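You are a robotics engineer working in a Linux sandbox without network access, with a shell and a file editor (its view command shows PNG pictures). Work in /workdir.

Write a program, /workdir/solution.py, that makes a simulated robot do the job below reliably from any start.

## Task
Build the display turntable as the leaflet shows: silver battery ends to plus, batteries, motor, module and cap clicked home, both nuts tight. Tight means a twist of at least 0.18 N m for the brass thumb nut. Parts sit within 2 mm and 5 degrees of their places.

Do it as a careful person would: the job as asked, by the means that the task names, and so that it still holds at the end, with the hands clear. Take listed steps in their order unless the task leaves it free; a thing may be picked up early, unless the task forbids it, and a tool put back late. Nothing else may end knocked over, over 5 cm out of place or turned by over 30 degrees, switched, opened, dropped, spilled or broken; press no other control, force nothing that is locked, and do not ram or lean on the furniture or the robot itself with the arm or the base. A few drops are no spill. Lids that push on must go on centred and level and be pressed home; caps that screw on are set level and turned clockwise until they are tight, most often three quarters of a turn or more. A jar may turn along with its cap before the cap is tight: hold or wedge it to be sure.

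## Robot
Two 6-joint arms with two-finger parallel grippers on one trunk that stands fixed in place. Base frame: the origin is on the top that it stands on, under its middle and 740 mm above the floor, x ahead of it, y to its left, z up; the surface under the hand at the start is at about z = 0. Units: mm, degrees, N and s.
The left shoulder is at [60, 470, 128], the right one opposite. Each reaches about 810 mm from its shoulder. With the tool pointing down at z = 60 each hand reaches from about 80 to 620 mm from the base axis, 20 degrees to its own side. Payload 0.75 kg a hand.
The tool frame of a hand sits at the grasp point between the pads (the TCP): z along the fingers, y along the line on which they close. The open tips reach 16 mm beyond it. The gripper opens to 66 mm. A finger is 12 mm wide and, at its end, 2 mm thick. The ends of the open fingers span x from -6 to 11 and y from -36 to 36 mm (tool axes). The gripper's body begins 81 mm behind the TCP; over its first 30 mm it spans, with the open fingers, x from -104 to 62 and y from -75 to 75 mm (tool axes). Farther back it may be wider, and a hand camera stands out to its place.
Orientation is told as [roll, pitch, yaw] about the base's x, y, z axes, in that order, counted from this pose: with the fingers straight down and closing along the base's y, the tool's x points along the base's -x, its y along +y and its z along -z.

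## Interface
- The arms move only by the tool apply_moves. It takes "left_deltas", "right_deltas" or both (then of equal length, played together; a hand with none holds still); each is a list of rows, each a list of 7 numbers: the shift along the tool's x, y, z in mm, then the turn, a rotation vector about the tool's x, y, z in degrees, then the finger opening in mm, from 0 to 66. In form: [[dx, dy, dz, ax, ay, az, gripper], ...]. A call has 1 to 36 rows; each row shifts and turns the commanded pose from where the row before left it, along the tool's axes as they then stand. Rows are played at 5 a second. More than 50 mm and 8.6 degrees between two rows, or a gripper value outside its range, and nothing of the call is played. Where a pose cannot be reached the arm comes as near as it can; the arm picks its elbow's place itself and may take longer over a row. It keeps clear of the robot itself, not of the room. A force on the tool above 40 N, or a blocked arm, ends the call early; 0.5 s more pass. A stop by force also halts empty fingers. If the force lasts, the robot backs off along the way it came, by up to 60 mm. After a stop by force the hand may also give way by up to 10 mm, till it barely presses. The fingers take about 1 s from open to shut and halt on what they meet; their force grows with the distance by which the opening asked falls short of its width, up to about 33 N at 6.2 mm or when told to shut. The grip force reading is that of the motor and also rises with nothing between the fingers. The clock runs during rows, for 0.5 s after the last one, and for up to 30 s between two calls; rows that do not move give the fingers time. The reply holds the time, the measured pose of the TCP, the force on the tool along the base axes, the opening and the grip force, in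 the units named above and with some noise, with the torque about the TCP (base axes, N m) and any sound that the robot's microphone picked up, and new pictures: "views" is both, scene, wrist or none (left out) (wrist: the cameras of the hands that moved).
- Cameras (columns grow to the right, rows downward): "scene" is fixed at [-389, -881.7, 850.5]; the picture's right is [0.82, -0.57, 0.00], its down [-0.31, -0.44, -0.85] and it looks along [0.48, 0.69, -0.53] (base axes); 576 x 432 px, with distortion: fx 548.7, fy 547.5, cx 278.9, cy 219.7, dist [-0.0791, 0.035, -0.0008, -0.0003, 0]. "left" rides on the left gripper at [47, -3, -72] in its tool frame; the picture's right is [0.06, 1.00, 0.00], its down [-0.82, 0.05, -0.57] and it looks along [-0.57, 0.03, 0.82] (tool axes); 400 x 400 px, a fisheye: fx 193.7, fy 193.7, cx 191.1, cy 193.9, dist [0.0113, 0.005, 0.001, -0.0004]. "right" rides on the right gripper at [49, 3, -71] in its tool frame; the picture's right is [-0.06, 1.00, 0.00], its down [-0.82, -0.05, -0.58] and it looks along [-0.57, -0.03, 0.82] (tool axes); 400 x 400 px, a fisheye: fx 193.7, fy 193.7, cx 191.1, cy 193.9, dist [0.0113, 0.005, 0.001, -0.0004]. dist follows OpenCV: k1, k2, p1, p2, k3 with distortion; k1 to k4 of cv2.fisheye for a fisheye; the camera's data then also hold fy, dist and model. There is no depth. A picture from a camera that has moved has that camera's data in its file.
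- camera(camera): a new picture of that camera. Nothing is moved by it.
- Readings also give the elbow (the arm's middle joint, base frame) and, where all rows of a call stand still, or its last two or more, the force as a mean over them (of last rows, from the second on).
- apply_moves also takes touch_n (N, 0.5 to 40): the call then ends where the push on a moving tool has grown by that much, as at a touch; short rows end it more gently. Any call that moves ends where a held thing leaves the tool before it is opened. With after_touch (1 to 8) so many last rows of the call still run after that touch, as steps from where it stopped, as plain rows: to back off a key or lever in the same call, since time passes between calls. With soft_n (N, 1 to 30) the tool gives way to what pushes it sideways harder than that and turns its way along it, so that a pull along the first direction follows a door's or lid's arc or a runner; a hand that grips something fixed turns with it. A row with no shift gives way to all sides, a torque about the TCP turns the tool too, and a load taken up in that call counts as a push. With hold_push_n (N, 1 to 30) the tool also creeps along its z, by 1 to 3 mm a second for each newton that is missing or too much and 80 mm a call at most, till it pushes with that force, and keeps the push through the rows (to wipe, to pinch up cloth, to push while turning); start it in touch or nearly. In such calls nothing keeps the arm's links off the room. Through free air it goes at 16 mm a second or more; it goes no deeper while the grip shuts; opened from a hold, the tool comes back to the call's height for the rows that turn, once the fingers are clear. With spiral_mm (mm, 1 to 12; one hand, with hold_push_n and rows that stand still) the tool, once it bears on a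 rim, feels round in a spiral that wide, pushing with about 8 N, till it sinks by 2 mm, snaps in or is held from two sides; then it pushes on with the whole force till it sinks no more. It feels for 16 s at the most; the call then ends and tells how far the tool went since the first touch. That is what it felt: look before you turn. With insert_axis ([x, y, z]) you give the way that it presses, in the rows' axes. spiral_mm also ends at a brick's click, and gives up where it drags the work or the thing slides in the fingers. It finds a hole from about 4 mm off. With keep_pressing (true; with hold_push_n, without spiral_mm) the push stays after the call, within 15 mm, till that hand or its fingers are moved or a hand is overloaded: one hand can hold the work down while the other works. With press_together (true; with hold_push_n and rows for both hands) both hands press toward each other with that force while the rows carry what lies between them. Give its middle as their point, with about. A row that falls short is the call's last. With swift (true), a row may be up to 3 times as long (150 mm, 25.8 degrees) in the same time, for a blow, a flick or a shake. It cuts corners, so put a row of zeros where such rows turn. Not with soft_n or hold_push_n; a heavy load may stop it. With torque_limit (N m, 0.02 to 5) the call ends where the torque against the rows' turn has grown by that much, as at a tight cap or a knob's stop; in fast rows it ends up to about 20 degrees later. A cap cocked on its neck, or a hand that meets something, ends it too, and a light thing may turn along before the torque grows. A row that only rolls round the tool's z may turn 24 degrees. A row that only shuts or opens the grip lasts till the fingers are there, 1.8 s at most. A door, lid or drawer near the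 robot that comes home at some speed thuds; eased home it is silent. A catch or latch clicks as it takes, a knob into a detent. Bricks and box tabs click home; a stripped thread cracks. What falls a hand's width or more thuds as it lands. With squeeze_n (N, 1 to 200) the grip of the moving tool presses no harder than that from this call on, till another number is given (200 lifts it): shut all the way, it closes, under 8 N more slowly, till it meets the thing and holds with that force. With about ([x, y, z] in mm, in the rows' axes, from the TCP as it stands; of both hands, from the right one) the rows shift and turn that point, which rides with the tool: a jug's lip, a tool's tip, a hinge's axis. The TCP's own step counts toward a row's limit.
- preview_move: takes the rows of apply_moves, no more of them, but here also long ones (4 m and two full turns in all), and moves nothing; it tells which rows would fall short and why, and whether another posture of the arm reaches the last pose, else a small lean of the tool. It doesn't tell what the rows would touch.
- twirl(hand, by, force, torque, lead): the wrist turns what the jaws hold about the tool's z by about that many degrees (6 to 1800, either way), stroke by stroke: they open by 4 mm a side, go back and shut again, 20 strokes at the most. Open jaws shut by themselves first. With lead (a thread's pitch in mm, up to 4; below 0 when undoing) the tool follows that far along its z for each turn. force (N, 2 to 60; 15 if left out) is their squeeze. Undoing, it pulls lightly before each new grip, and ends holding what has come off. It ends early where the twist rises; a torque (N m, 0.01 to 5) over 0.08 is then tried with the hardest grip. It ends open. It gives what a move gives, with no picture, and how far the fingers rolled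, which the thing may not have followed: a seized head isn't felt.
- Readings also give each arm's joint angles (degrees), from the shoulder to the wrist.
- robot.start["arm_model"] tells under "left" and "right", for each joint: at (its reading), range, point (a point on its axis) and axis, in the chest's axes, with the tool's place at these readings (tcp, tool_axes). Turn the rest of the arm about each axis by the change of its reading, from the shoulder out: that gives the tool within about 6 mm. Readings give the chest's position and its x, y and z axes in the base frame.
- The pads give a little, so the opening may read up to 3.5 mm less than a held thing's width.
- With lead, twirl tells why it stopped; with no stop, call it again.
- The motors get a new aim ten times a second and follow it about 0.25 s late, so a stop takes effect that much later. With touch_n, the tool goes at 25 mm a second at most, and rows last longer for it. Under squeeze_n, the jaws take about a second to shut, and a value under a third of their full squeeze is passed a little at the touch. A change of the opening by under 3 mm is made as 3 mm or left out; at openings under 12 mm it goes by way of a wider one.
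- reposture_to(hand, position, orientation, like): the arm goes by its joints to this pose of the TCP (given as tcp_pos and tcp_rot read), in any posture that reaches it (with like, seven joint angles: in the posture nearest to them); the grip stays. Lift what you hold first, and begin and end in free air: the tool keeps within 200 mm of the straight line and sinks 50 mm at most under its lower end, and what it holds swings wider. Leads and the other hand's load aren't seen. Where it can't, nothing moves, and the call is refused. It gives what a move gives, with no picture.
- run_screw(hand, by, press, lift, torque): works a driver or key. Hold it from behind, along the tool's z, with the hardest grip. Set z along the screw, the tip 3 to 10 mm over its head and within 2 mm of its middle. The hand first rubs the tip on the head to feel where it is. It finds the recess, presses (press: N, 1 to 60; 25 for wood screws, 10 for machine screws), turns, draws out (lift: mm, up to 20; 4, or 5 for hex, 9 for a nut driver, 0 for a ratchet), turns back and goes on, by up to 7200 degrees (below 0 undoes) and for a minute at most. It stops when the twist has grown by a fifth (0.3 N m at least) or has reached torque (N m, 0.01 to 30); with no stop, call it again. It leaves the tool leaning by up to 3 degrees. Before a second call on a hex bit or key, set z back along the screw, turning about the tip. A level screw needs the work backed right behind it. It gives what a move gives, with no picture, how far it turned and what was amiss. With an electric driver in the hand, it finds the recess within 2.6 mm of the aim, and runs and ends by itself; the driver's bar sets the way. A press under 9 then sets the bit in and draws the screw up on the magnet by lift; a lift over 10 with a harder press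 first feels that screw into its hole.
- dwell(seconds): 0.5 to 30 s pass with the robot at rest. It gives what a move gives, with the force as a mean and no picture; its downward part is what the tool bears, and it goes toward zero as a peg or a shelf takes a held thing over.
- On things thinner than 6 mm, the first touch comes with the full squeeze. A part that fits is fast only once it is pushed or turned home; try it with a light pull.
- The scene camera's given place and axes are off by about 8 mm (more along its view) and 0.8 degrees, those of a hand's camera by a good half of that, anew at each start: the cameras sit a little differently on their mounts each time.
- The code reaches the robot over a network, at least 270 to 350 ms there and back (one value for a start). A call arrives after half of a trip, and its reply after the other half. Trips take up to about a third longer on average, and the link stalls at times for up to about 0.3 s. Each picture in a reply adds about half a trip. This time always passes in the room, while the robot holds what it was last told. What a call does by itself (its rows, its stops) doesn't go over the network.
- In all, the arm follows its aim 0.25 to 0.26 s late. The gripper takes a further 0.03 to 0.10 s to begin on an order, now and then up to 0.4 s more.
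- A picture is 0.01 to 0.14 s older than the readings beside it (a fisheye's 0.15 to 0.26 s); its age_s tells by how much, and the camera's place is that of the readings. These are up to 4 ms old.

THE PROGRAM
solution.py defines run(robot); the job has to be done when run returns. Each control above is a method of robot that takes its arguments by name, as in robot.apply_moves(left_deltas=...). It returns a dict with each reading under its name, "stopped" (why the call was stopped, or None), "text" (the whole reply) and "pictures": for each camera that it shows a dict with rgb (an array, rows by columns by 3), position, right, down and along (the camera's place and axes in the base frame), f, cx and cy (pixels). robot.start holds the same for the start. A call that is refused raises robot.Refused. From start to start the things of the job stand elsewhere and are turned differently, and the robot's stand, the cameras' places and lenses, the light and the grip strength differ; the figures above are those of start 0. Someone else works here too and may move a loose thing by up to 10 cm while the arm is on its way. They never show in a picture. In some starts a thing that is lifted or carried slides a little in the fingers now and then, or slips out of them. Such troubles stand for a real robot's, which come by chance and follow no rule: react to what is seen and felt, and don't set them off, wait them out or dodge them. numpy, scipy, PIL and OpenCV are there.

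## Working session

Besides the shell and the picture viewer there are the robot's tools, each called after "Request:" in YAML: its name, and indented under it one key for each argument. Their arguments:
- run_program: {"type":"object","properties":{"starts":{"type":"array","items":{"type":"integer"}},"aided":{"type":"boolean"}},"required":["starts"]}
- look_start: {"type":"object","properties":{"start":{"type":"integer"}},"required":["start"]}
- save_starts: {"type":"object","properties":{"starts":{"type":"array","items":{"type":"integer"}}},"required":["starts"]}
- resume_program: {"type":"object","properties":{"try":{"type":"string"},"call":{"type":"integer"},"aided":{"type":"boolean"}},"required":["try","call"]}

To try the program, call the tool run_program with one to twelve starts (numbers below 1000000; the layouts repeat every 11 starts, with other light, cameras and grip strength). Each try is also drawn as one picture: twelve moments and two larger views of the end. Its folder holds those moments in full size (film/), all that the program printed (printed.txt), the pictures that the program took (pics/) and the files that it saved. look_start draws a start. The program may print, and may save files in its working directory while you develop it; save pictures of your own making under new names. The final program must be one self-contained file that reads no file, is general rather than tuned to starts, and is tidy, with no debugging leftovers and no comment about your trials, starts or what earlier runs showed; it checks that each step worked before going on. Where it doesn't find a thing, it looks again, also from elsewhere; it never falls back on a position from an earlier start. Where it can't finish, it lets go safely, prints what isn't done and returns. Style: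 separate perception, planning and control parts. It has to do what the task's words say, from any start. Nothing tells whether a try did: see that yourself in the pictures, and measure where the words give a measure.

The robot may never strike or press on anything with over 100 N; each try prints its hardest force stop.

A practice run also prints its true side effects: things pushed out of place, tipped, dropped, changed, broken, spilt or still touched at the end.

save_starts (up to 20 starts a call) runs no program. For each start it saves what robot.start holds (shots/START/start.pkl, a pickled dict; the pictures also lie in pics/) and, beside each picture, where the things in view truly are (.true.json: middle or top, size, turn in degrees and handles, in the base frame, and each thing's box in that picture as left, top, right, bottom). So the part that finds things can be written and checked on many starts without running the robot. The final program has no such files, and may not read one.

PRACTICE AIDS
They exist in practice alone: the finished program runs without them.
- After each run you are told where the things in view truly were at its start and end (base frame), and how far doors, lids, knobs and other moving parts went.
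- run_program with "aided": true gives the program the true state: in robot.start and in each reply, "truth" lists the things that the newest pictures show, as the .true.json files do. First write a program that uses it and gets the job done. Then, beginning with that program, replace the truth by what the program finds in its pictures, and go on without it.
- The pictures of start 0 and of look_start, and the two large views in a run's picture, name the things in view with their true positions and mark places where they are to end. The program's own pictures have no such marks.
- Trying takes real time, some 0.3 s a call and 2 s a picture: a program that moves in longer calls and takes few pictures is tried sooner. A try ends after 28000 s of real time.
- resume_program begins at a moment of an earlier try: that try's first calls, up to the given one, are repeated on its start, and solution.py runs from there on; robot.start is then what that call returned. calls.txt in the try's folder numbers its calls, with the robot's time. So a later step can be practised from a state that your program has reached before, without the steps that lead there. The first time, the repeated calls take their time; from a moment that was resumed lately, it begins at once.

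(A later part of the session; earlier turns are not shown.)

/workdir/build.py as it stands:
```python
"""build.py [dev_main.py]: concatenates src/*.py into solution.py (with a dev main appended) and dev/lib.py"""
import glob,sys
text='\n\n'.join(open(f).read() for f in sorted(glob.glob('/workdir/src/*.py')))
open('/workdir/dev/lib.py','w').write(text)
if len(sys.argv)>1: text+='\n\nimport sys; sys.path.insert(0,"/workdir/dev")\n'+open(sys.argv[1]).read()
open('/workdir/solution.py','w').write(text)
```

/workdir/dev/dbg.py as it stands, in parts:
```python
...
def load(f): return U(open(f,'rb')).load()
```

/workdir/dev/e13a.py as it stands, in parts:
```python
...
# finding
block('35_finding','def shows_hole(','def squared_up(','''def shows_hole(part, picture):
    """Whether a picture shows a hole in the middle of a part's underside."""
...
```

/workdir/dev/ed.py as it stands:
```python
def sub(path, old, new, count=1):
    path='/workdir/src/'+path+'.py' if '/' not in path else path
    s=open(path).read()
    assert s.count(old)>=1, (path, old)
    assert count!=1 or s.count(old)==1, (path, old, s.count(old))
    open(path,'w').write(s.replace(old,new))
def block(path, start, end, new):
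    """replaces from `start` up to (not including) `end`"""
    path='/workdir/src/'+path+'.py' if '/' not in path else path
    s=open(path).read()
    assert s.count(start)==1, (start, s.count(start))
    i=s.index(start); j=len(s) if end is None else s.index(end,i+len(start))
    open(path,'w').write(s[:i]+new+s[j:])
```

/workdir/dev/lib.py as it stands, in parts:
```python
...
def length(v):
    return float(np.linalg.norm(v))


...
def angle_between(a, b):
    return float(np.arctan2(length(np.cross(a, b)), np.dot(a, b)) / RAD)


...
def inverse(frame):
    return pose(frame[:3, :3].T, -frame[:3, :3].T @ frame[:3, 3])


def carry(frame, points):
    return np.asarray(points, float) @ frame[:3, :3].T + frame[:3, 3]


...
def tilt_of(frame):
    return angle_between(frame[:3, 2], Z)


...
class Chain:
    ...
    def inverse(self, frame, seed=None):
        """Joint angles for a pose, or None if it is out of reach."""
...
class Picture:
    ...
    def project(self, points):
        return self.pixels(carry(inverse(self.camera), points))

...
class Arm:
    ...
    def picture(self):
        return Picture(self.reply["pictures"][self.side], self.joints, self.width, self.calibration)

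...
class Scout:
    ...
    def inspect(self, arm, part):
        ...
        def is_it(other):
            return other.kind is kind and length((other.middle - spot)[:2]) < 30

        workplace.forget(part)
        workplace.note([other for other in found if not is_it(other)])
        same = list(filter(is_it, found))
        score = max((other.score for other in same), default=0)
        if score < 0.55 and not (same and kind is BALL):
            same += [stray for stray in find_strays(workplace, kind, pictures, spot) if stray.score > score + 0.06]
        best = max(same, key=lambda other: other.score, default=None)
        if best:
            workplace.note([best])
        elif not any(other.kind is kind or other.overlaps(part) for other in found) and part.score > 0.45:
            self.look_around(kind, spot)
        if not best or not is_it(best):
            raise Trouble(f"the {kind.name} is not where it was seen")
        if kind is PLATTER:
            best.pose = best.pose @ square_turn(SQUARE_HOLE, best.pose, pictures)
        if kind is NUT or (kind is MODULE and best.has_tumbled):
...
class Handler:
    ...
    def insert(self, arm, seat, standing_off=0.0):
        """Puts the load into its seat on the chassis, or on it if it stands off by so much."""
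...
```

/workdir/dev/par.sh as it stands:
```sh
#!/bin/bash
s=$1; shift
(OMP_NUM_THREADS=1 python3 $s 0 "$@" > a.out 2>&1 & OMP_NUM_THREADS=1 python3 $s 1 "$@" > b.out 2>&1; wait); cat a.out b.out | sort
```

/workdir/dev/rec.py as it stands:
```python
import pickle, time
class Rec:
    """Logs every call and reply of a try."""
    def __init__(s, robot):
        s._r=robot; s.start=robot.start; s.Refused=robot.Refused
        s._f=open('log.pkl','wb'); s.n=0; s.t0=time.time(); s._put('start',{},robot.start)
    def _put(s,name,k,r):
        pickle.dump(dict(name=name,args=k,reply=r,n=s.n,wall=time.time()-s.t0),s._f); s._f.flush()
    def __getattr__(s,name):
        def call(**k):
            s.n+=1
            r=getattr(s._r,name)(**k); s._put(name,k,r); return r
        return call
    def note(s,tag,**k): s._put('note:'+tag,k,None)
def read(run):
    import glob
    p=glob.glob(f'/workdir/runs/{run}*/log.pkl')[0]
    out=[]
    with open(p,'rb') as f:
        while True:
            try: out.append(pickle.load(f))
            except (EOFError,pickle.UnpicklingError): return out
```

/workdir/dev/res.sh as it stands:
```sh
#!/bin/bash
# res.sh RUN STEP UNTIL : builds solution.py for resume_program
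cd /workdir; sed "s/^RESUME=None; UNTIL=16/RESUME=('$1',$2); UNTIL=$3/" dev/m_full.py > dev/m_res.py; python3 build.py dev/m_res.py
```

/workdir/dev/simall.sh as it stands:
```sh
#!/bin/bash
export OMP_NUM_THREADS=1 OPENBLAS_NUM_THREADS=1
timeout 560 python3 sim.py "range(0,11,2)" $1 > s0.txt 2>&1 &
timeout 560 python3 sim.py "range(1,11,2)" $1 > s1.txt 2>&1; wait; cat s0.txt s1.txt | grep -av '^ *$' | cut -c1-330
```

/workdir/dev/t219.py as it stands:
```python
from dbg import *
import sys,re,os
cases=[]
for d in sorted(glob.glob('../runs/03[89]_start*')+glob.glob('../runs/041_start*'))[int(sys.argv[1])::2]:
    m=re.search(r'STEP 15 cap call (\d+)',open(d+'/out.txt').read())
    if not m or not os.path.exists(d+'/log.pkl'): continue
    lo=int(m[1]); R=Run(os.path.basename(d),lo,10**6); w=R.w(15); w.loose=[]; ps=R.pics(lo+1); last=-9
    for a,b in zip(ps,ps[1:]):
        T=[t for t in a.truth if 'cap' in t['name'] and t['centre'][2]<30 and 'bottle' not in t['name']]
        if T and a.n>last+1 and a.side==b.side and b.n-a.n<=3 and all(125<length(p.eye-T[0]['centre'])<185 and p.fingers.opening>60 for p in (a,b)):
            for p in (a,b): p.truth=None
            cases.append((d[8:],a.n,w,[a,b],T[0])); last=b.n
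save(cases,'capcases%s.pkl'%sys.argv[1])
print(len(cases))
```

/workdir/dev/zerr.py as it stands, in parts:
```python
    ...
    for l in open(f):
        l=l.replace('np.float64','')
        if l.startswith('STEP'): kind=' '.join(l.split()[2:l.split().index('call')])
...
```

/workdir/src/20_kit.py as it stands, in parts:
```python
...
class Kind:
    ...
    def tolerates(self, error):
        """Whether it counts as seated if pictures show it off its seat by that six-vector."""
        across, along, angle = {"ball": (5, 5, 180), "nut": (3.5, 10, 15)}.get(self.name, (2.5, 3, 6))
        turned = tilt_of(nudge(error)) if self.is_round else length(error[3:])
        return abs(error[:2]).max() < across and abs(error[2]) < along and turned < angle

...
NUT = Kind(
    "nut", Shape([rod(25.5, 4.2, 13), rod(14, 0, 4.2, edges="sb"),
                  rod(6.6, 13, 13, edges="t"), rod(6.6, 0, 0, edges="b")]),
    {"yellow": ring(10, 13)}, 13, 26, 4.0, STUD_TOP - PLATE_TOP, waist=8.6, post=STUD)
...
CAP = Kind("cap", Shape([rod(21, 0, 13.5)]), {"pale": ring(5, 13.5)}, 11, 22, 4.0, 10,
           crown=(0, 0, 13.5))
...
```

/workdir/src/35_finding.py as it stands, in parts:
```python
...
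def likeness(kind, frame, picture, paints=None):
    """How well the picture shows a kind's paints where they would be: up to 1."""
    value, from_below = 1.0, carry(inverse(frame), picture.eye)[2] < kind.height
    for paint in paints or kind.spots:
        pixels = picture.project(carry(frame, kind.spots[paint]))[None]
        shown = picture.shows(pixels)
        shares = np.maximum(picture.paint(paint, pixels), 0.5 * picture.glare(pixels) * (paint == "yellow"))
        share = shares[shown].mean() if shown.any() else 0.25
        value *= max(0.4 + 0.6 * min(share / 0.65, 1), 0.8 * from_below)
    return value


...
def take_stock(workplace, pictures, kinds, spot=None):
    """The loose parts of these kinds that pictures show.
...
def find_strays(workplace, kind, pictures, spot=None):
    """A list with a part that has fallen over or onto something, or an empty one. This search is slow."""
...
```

```bash
cd /workdir/dev; sed -i "s/for t in a.truth if/for t in a.truth or [] if/; s/for p in (a,b): p.truth=None/pass/" t219.py; time ./par.sh t219.py; cat > t220.py <<'E'
from dbg import *
import sys,lib; lib.log=lambda *a:None
for run,n,w,ps,t in load('capcases%s.pkl'%sys.argv[1]):
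    c=np.array(t['centre'],float); 
    same=[p for p in take_stock(w,ps,[CAP],c) if p.kind is CAP and length((p.middle-c)[:2])<30]
    s=max(same,key=lambda p:p.score,default=None)
    if s and s.score>0.62 and t['tilt']<5: print('%03d'%t['tilt'],run,n,'fine %.2f'%s.score); continue
    st=find_strays(w,CAP,ps,s.middle if s else c)
    print('%03d'%t['tilt'],run,n,s and '%d %.2f'%(tilt_of(s.pose),s.score),'| stray',*['%d %.2f'%(tilt_of(p.pose),p.score) for p in st],flush=True)
E
time ./par.sh t220.py > cap_old.txt; grep -c fine cap_old.txt; grep -v fine cap_old.txt
```

```text
31
37
24
000 038_start34 1052 0 0.56 | stray 13 0.50
000 038_start40 951 0 0.60 | stray 176 0.63
000 038_start40 981 0 0.52 | stray 160 0.49
000 038_start42 974 None | stray 4 0.66
000 039_start45 1106 0 0.50 | stray
000 039_start53 958 None | stray 0 0.65
000 041_start75 1254 None | stray 171 0.60
000 041_start78 1704 0 0.50 | stray 161 0.48
035 039_start49 1238 35 0.55 | stray 34 0.59
035 041_start71 1463 37 0.57 | stray 37 0.60
036 038_start38 1064 35 0.63 | stray 34 0.66
037 041_start68 1289 33 0.51 | stray 146 0.53
038 038_start35 993 37 0.50 | stray 144 0.53
047 041_start72 1583 0 0.40 | stray 134 0.46
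085 039_start44 1083 0 0.38 | stray 86 0.47
085 039_start44 1087 28 0.40 | stray 96 0.48
085 039_start44 1090 28 0.38 | stray 100 0.46
085 039_start44 1123 None | stray 93 0.58
085 039_start55 1261 0 0.37 | stray 93 0.54
085 041_start69 1766 0 0.41 | stray 95 0.63
085 041_start70 1314 None | stray 93 0.52
085 041_start73 1154 0 0.38 | stray 95 0.51
085 041_start74 1666 31 0.35 | stray 35 0.44
085 041_start74 1669 0 0.38 | stray 30 0.42
085 041_start74 1672 0 0.43 | stray 85 0.44
085 041_start74 1703 0 0.38 | stray 85 0.47
085 041_start78 1283 0 0.41 | stray 86 0.44
085 041_start78 1286 0 0.36 | stray 111 0.36
085 041_start78 1430 0 0.38 | stray 95 0.40
085 041_start78 1632 0 0.39 | stray 95 0.62
085 041_start78 1667 None | stray 127 0.41
085 041_start78 1671 0 0.39 | stray 93 0.45
090 038_start33 1208 0 0.49 | stray 95 0.60
090 039_start55 1185 0 0.48 | stray 98 0.59
090 039_start55 1227 0 0.38 | stray 90 0.52
090 041_start69 1644 0 0.45 | stray 11 0.50
090 041_start70 1278 None | stray 99 0.45
090 041_start70 1283 None | stray 92 0.50
090 041_start76 1724 25 0.45 | stray 90 0.63
090 041_start77 1086 0 0.42 | stray 90 0.60
090 041_start77 1118 None | stray 88 0.43
090 041_start77 1122 0 0.36 | stray 93 0.44
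180 038_start33 1234 0 0.55 | stray 9 0.58
180 038_start33 1262 0 0.74 | stray 15 0.76
real	0m2.749s
user	0m2.451s
sys	0m2.152s

real	1m45.925s
user	3m11.639s
sys	0m1.077s
```

```bash
cd /workdir && cat > /tmp/e.py <<'E'
import sys; sys.path.insert(0,'/workdir/dev')
from ed import *
sub('35_finding','''    value, from_below = 1.0, carry(inverse(frame), picture.eye)[2] < kind.height
    for paint in paints or kind.spots:
        pixels = picture.project(carry(frame, kind.spots[paint]))[None]
''','''    eye = carry(inverse(frame), picture.eye)
    value, from_below = 1.0, eye[2] < kind.height
    squash = (0.6, 0.6, 0.5) if kind is CAP and angle_between(eye, Z) > 55 else 1  # its side shows instead
    for paint in paints or kind.spots:
        pixels = picture.project(carry(frame, np.multiply(kind.spots[paint], squash)))[None]
''')
E
python3 /tmp/e.py; python3 build.py dev/m_full.py; cd dev; ./par.sh t220.py > cap_new.txt; paste <(grep -v fine cap_old.txt | cut -c1-60) <(grep -v fine cap_new.txt | cut -d' ' -f4-) | column -t -s$'\t'
```

```text
bash: column: command not found
```

```bash
cd /workdir/dev; paste <(grep -v fine cap_old.txt | cut -c1-60) <(grep -v fine cap_new.txt | cut -d' ' -f4-) | sed 's/_start/\//'
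```

```text
000 038/34 1052 0 0.56 | stray 13 0.50	0 0.56 | stray 13 0.50
000 038/40 951 0 0.60 | stray 176 0.63	0 0.60 | stray 176 0.63
000 038/40 981 0 0.52 | stray 160 0.49	0 0.52 | stray 159 0.48
000 038/42 974 None | stray 4 0.66	None | stray 4 0.66
000 039/45 1106 0 0.50 | stray	0 0.50 | stray
000 039/53 958 None | stray 0 0.65	None | stray 0 0.65
000 041/75 1254 None | stray 171 0.60	None | stray 171 0.60
000 041/78 1704 0 0.50 | stray 161 0.48	0 0.50 | stray 161 0.48
035 039/49 1238 35 0.55 | stray 34 0.59	35 0.55 | stray 144 0.59
035 041/71 1463 37 0.57 | stray 37 0.60	37 0.57 | stray 37 0.60
036 038/38 1064 35 0.63 | stray 34 0.66	35 0.63 | stray 143 0.67
037 041/68 1289 33 0.51 | stray 146 0.53	33 0.51 | stray 146 0.54
038 038/35 993 37 0.50 | stray 144 0.53	37 0.50 | stray 143 0.54
047 041/72 1583 0 0.40 | stray 134 0.46	0 0.40 | stray 134 0.43
085 039/44 1083 0 0.38 | stray 86 0.47	0 0.38 | stray 86 0.47
085 039/44 1087 28 0.40 | stray 96 0.48	28 0.40 | stray 96 0.48
085 039/44 1090 28 0.38 | stray 100 0.46	28 0.38 | stray 84 0.46
085 039/44 1123 None | stray 93 0.58	None | stray 85 0.59
085 039/55 1261 0 0.37 | stray 93 0.54	0 0.37 | stray 93 0.54
085 041/69 1766 0 0.41 | stray 95 0.63	0 0.41 | stray 84 0.63
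085 041/70 1314 None | stray 93 0.52	None | stray 86 0.55
085 041/73 1154 0 0.38 | stray 95 0.51	0 0.38 | stray 84 0.51
085 041/74 1666 31 0.35 | stray 35 0.44	31 0.35 | stray 145 0.46
085 041/74 1669 0 0.38 | stray 30 0.42	0 0.38 | stray 80 0.42
085 041/74 1672 0 0.43 | stray 85 0.44	0 0.43 | stray 85 0.44
085 041/74 1703 0 0.38 | stray 85 0.47	0 0.38 | stray 94 0.48
085 041/78 1283 0 0.41 | stray 86 0.44	0 0.41 | stray 93 0.58
085 041/78 1286 0 0.36 | stray 111 0.36	0 0.36 | stray 85 0.43
085 041/78 1430 0 0.38 | stray 95 0.40	0 0.38 | stray 84 0.50
085 041/78 1632 0 0.39 | stray 95 0.62	0 0.39 | stray 84 0.62
085 041/78 1667 None | stray 127 0.41	None | stray 94 0.41
085 041/78 1671 0 0.39 | stray 93 0.45	0 0.39 | stray 85 0.46
090 038/33 1208 0 0.49 | stray 95 0.60	0 0.49 | stray 95 0.60
090 039/55 1185 0 0.48 | stray 98 0.59	0 0.48 | stray 81 0.59
090 039/55 1227 0 0.38 | stray 90 0.52	0 0.38 | stray 89 0.53
090 041/69 1644 0 0.45 | stray 11 0.50	0 0.45 | stray 105 0.58
090 041/70 1278 None | stray 99 0.45	None | stray 80 0.46
090 041/70 1283 None | stray 92 0.50	None | stray 86 0.50
090 041/76 1724 25 0.45 | stray 90 0.63	25 0.45 | stray 90 0.63
090 041/77 1086 0 0.42 | stray 90 0.60	0 0.42 | stray 89 0.60
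090 041/77 1118 None | stray 88 0.43	None | stray 91 0.45
090 041/77 1122 0 0.36 | stray 93 0.44	0 0.36 | stray 85 0.44
180 038/33 1234 0 0.55 | stray 9 0.58	0 0.55 | stray 9 0.58
180 038/33 1262 0 0.74 | stray 15 0.76	0 0.74 | stray 15 0.76
```

```bash
cd /workdir && cat > /tmp/e.py <<'E'
import sys; sys.path.insert(0,'/workdir/dev')
from ed import *
sub('60_crew','''            same += [stray for stray in find_strays(workplace, kind, pictures, spot) if stray.score > score + 0.06]
''','''            same += [stray for stray in find_strays(workplace, kind, pictures, spot)
                     if stray.score > score + 0.06 * (score > 0.47)]
''')
E
python3 /tmp/e.py; cp -r src src_v13; awk '/STEP 10/,/STEP 11/' runs/041_start74/out.txt | grep -v "glide\|stroke\|grip \[" | sed 's/np.float64//g' | cut -c1-200 | head -40; dev/res.sh 041_start74 10 11; sed -n '1040,1046p' runs/041_start74/calls.txt | cut -c1-100
```

```text
STEP 10 nut call 1043 sim 1853.20 wall 1217.84 cpu 101.93
  inspect left [('nut', [202.8, 379.0, 7.0], 66, (0.41)), ('ball', [226.8, 427.5, 9.9], 0, (0.56))]
  strays [([200.0, 384.0, 17.0], 96, (0.48)), ([183.0, 378.0, 10.0], 90, (0.47)), ([200.0, 381.0, 17.0], 97, (0.45))]
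PLAN nut left 15.48 (102.0, 26) (array([176.63,  23.74,  14.01]), 95.86471261046849)
  track [-0.84 -0.5  -0.02 -0.74 -1.01  0.  ] 0.33 0.26 101
TROUBLE the nut has moved
  inspect left [('ball', [226.7, 426.6, 11.8], 0, (0.55))]
  strays [([200.0, 378.0, 15.0], 89, (0.38)), ([200.0, 378.0, 15.0], 89, (0.37)), ([200.0, 378.0, 15.0], 89, (0.37))]
  strays [([200.0, 378.0, 13.0], 89, (0.42)), ([200.0, 378.0, 13.0], 89, (0.42)), ([200.0, 376.0, 9.0], 56, (0.34))]
TROUBLE the nut is not where it was seen
  inspect left [('ball', [227.1, 427.2, 9.8], 0, (0.48))]
  strays [([182.0, 378.0, 14.0], 91, (0.47)), ([200.0, 378.0, 14.0], 90, (0.43)), ([200.0, 378.0, 13.0], 90, (0.43))]
PLAN nut left 8.92 (62.0, 26) (array([172.15,  30.  ,   3.07]), 25.999999999999996)
  track [-0.61  0.01 -0.03  0.26 -0.12  0.  ] 0.52 0.41 60
  track [ 3.47 -0.71 -0.    0.15 -0.18 -0.  ] 0.51 0.40 60
  miss [-2.   -1.01  3.07] [ 0.7  -0.68  2.65]
  track [ 1.62  0.22 -0.13  0.1  -0.14  0.  ] 0.52 0.42 60
  miss [-0.24 -0.08  2.04] [ 0.73 -1.    3.31]
  closed 24.90 [ 0.34 -0.16  1.69]
  inhand [-0.27  0.02  0.26  0.09 -1.22 -0.06] 0.62 0.61
    pic 1151 held [11.55 -0.19 19.21] tilt 25.43 w 24.90 [([183.0, 29.0, 46.0], 154)] 
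  inspect left [('nut', [172.4, 31.5, -3.3], 0, (0.58))]
PLAN nut left 1.45 (6.0, 26) None
  track [-0.28  0.03 -0.15  0.05  0.23  0.  ] 0.58 0.4978027 99
  track [-0.29  0.43 -0.33  0.17  0.11  0.  ] 0.57 0.5583551 99
  miss [ 0.46 -0.13 -0.34] [ 0.11 -1.16  2.73]
  closed 24.90 [ 0.89 -2.3   5.4 ]
  inhand [  1.1   -4.26  -0.43 -27.82  -7.45   0.02] 0.54 0.56
    pic 1183 held [ 2.49 -0.04 20.81] tilt 0.10 w 24.90 [([418.0, 33.0, 124.0], 179)] ERR left nut| -0.07 -0.79 -5.45 -0.52 -0.60
  chassis [ 0.75 -0.39 -0.4  -0.02  0.05  0.11] 0.64 181
  post [-0.12  0.28 -0.  ] 0.38 108
  at [-0.04 -0.22 11.49]
  down 2.57 
  chassis [ 0.31  0.32 -0.17 -0.    0.06  0.1 ] 0.64 432
  seated [-0.05  0.16 -3.06  0.28 -0.53 -0.  ] 0.68 1.00 183
  chassis [ 0.03  0.06 -0.35 -0.05 -0.02 -0.08] 0.64 417
  seated [ 0.09  0.24 -3.13  1.08 -0.64  0.  ] 0.68 1.00 185
TROUBLE the nut does not run down its thread
  chassis [-0.18 -0.26  0.46 -0.02  0.04  0.01] 0.63 445
  seated [ 0.27  0.87 -3.45  1.87 -1.94 -0.01] 0.68 1.00 175
1040 1844.4 s apply_moves
1041 1846.1 s apply_moves
1042 1847.9 s apply_moves
1043 1853.2 s apply_moves
1044 1854.0 s preview_move
1045 1854.4 s preview_move
1046 1854.8 s preview_move
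```

```bash
cd /workdir && cat > /tmp/e.py <<'E'
import sys; sys.path.insert(0,'/workdir/dev')
from ed import *
sub('20_kit','''        across, along, angle = {"ball": (5, 5, 180), "nut": (3.5, 10, 15)}.get(self.name, (2.5, 3, 6))
''','''        limits = {"ball": (5, 5, 5, 180), "nut": (3.5, 1.5, 10, 15)}
        across, below, above, angle = limits.get(self.name, (2.5, 3, 3, 6))
''')
sub('20_kit','and abs(error[2]) < along and','and -below < error[2] < above and')
E
python3 /tmp/e.py; dev/res.sh 041_start74 10 11
```

```text
(no output)
```

Request:
resume_program:
  try: "041_start74"
  call: 1043
  aided: true

```text
start 74: the program ran to its end; ended at 2507 s after 401 calls; force stops 0; side effects: none; picture: runs/042_start74/film.png
truly, at the start (base frame, mm): white gear middle [286.0, -273.0, 17.0], turned 76.0 degrees; yellow gear middle [202.0, -33.0, 14.0], turned 154.0 degrees; blue gear middle [508.0, -254.0, 17.0], turned -112.0 degrees; red drive gear middle [382.0, -266.0, 39.0], turned 158.0 degrees; clear top plate middle [496.0, 440.0, 18.0], turned 3.0 degrees; steel ball middle [235.0, 426.0, 17.0], turned 172.0 degrees; steel ball middle [113.0, 144.0, 7.0], turned -82.0 degrees; steel ball middle [206.0, 240.0, 7.0], turned 117.0 degrees; black platter middle [347.0, -72.0, 19.0], turned 88.0 degrees; green battery middle [325.0, 249.0, 17.0], turned 3.0 degrees; green battery middle [251.0, 567.0, 7.0], turned 168.0 degrees; brass thumb nut middle [217.0, 186.0, 17.0], turned 124.0 degrees; brass thumb nut middle [285.0, 370.0, 17.0], turned -91.0 degrees; round motor middle [258.0, 259.0, 22.0], turned 104.0 degrees; speed module middle [228.0, 315.0, 19.0], turned -50.0 degrees; silver centre cap middle [271.0,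 -208.0, 17.0], turned -104.0 degrees
truly, at the end (base frame, mm): yellow gear middle [361.0, 56.0, 52.0], turned 50.0 degrees; red drive gear middle [362.0, 111.0, 84.0], turned -130.0 degrees; clear top plate middle [363.0, 111.0, 76.0], turned -90.0 degrees; steel ball middle [206.0, 240.0, 7.0], turned 117.0 degrees; black platter middle [347.0, -72.0, 19.0], turned 88.0 degrees; brass thumb nut middle [304.0, 189.0, 79.0], turned 115.0 degrees; brass thumb nut middle [420.0, 32.0, 79.0], turned -26.0 degrees; silver centre cap middle [198.0, -181.0, 11.0], turned -81.0 degrees; yellow paint bottle middle [381.0, -594.0, 41.0], turned -90.0 degrees; needle oil bottle middle [325.0, -594.0, 31.0], turned -90.0 degrees; small colour cup middle [439.0, -594.0, 24.0], turned -90.0 degrees; green paint bottle middle [381.0, -652.0, 41.0], turned -90.0 degrees; cleaner bottle middle [381.0, -710.0, 44.0], turned -90.0 degrees; airbrush middle [318.0, -720.0, 17.0], turned -90.0 degrees; airbrush project board middle [461.0, -710.0, 5.0], turned -90.0 degrees; red paint bottle middle [381.0, -768.0, 41.0], turned -90.0 degrees
Trying again: the nut has moved.
Trying again: the fingers missed the nut.
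Trying again: the fingers missed the nut.
Trying again: the left arm stopped: stopped in row 6 (left hand): the held thing left the tool; the commanded pose is now the measured one.
```

```bash
cd /workdir && grep -v "glide\|stroke\|grip \[\|twist" runs/042_start74/out.txt | sed 's/np.float64//g' | cut -c1-180 | head -70
```

```text
STEP 10 nut call 0 sim 1853.20 wall 849.26 cpu 0.97
  inspect left [('ball', [227.0, 426.9, 10.3], 0, (0.65))]
  strays [([200.0, 380.0, 22.0], 97, (0.42)), ([200.0, 380.0, 21.0], 97, (0.41)), ([200.0, 380.0, 22.0], 97, (0.41))]
  ends [6.39 5.5 ]
PLAN nut left 15.48 (103.0, 26) (array([176.63,  23.75,  14.15]), 96.55743137574564)
  track [ 1.51 -2.03  0.23 -0.03 -0.57 -0.  ] 0.32 0.26 110
TROUBLE the nut has moved
  inspect left [('nut', [203.0, 377.0, 8.0], 65, (0.36)), ('ball', [226.5, 426.4, 12.5], 0, (0.43))]
  strays [([200.0, 378.0, 15.0], 89, (0.47)), ([200.0, 378.0, 15.0], 89, (0.46)), ([200.0, 378.0, 15.0], 89, (0.46))]
  ends [9.28 8.31]
PLAN nut left 15.95 (88.0, 26) (array([176.64,  23.71,  12.32]), 90.0)
  track [ 1.21  0.5  -0.06 -0.06 -0.08 -0.  ] 0.63 0.50 110
  track [ 1.22 -0.16 -0.12  0.29  0.48 -0.  ] 0.55 0.44 100
  miss [-0.08 -0.34  0.97] [-0.36 -1.36  2.79]
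  closed 24.80 [-0.91 -1.08  3.78]
  inhand [-0.04 -0.03  0.05 -0.01  0.13 -0.  ] 0.66 0.66
    pic 160 held [-9.4  -0.03 12.26] tilt 91.09 w 24.80 [([184.0, 28.0, 47.0], 91)] 
  inspect left []
  strays [([173.0, 31.0, 4.0], 22, (0.42)), ([173.0, 32.0, 4.0], 20, (0.42)), ([176.0, 38.0, 1.0], 14, (0.42))]
  ends [6.81 6.13]
PLAN nut left 2.52 (14.0, 26) None
  track [ 1.5   0.01  0.01 -0.07 -0.18  0.  ] 0.46 0.46 100
  track [ 0.4   0.02 -0.11  0.09 -0.13 -0.  ] 0.31 0.31 99
  miss [-0.49 -0.23  0.  ] [ 0.43 -0.99  2.83]
  closed 12.60 [ 0.31 -1.73  4.22]
TROUBLE the fingers missed the nut
  inspect left []
  strays [([184.0, 49.0, 10.0], 81, (0.35)), ([184.0, 49.0, 9.0], 81, (0.35)), ([184.0, 49.0, 11.0], 82, (0.35))]
  ends [6.38 5.51]
PLAN nut left 9.77 (66.0, 26) (array([172.15,  30.  ,   2.96]), 25.999999999999996)
  track [-1.12  2.8   0.05  0.11 -0.01  0.  ] 0.45 0.36 101
  track [-0.48  0.57  0.1   0.45  0.3   0.  ] 0.48 0.38 99
  miss [-1.16 -3.94 -0.52] [-0.7   7.29  2.97]
  track [ 0.2  -0.03  0.11  0.37  0.22 -0.  ] 0.53 0.43 99
  miss [-0.6  -2.59  0.93] [0.34 3.97 1.87]
  closed 0.00 [-1.41  4.16  0.82]
TROUBLE the fingers missed the nut
  inspect left [('nut', [193.7, 64.1, -0.0], 0, (0.36)), ('ball', [105.4, 144.6, -0.0], 0, (0.45))]
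  strays [([200.0, 58.0, 12.0], 91, (0.44)), ([201.0, 58.0, 9.0], 90, (0.42)), ([193.0, 59.0, 14.0], 143, (0.37))]
  ends [8.35 7.03]
PLAN nut left 9.64 (62.0, 26) (array([172.15,  30.  ,   3.07]), 25.999999999999996)
  track [-1.    0.46  0.14 -0.26 -0.38  0.  ] 0.68 0.55 101
  track [ 0.56 -0.17  0.04 -0.1  -0.28 -0.  ] 0.65 0.52 98
  miss [0.09 0.03 0.7 ] [ 0.15 -1.11  3.06]
  closed 24.30 [-0.88  0.14  3.54]
  inhand [ 0.01 -0.06 -0.43  0.03  3.6   0.03] 0.59 0.62
    pic 231 held [-10.36   0.1   18.67] tilt 27.13 w 24.30 [([182.0, 27.0, 44.0], 28)] 
  inspect left [('nut', [172.6, 27.4, -1.2], 0, (0.75))]
  ends [12.35 10.72]
PLAN nut left 1.46 (6.0, 26) None
  track [ 0.05 -0.19 -0.07 -0.13  0.17 -0.  ] 0.72 0.72 99
  track [ 0.13  0.06 -0.05  0.25  0.14  0.  ] 0.75 0.75 99
  miss [-0.61 -0.04 -0.14] [ 0.25 -1.1   2.86]
  closed 24.90 [-0.55  1.22  4.75]
  !! 261 ['stopped in row 6 (left hand): the held thing left the tool; the commanded pose is now the measured one'] [172.39  28.3   47.75] 0.00
TROUBLE the left arm stopped: stopped in row 6 (left hand): the held thing left the tool; the commanded pose is now the measured one
LOST nut [172.39  28.3   47.75] [-184.28  -82.79   -0.46]
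  inspect left [('nut', [171.0, 27.3, -1.2], 0, (0.76))]
  ends [12.74 11.3 ]
PLAN nut left 1.46 (6.0, 26) None
  track [ 0.02  0.14 -0.04 -0.07  0.16  0.  ] 0.70 0.70 99
  track [-0.08 -0.14 -0.07  0.    0.21  0.  ] 0.67 0.67 99
  miss [-0.98  0.12  0.12] [-0.74  1.24  2.41]
  closed 24.40 [-0.39  1.58  3.23]
  inhand [0.03 0.22 0.   1.09 0.   0.01] 0.68 0.68
    pic 281 held [ 1.56  0.09 20.58] tilt 0.11 w 24.40 [([418.0, 33.0, 121.0], 1)] 
  chassis [ 0.59 -0.3  -0.29 -0.02  0.04  0.06] 0.65 183
  post [-0.18  0.09 -0.  ] 0.39 116
  at [-0.16 -0.42 12.73]
  down 5.09 
```

```bash
cd /workdir && cat > /tmp/e.py <<'E'
import sys; sys.path.insert(0,'/workdir/dev')
from ed import *
sub('35_finding','if kind is CAP and angle_between(eye, Z) > 55 else 1  # its side shows instead','if kind in (CAP, NUT) and angle_between(eye, Z) > 55 else 1  # its side shows')
E
python3 /tmp/e.py; python3 build.py dev/m_full.py; cd dev; ./par.sh t204.py "yellow gear,nut,motor" | grep "/[0-9]\|FALSE\|MISS"; cd ..; (timeout 560 dev/simall.sh 5 | tail -14)
```

```text
038_start35 yel 0.80 | nut/51 0.59 | nut/47 0.63 | mot 0.61 | FALSE mot 0.37 [226.  42.   7.]
038_start38 yel/23 0.71 | nut 0.77 | nut 0.78 | mot 0.72
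038_start41 yel/18 0.69 | nut 0.68 | nut 0.72 | mot 0.66
038_start42 yel 0.75 | nut 0.79 | nut/54 0.59 | mot 0.71
039_start46 yel 0.76 | nut/51 0.55 | nut/47 0.58 | mot 0.62 | FALSE mot 0.36 [228.  45.   8.]
039_start49 yel/23 0.66 | nut 0.78 | nut 0.79 | mot 0.72
039_start50 yel 0.77 | nut 0.78 | nut 0.79 | mot 0.67 | FALSE mot 0.41 [214. -97.  10.]
039_start52 yel/18 0.69 | nut 0.71 | nut 0.75 | mot 0.73
039_start53 yel 0.72 | nut 0.79 | nut/54 0.57 | mot 0.68
python3.13: can't open file '/workdir/sim.py': [Errno 2] No such file or directory
python3.13: can't open file '/workdir/sim.py': [Errno 2] No such file or directory
```

```bash
cd /workdir/dev; (timeout 560 ./simall.sh 5 | tail -14 | cut -c1-150); cd ..; python3 build.py dev/m_full.py
```

```text
2 5 16s rows 5486 
4 5 18s rows 5439 battery:l6/13
6 5 25s rows 5530 battery:l8/18 ball:l7/14
8 5 27s rows 6740 battery:l7/18 blue gear:r5/0->[175. -30.] red gear:r5/0->[175. -30.] platter:r6/7->[127.  75.] 
  !  tight travel 84 [444. -65.  73.] [127.  75.  49.] 1002 11 14
   cap:r5/0->[187.   0.]
10 5 17s rows 5536 battery:l4/14 ball:l4/14 ball:l5/14
1 5 28s rows 6994 battery:l10/0w50->[127. 180.] blue gear:r5/0->[175.  15.] red gear:r5/0->[175.  15.] platter:r6/7->[127.  75.] cap:r5/0->[187.   0.]
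3 5 24s rows 6055 battery:l9/7->[115. 150.] battery:l5/13 nut:l5/0->[187.   0.] ball:l5/14
5 5 26s rows 6087 battery:l8/0->[163. -45.] nut:l6/0->[187.   0.] ball:r5/14
7 5 24s rows 6747 blue gear:r5/0->[175.  30.] red gear:r5/0->[163.  15.] platter:r6/7->[127.  75.] cap:r5/0->[187.   0.]
9 5 27s rows 6323 module:l16/31->[139. 105.] blue gear:l5/14 red gear:r5/0->[175.  15.] nut:l8/20 platter:l5/14 
  !  tight travel 75 [386. -72.  64.] [362. 111. 161.] 276 16 27
   cap:r5/0->[187.   0.]
```

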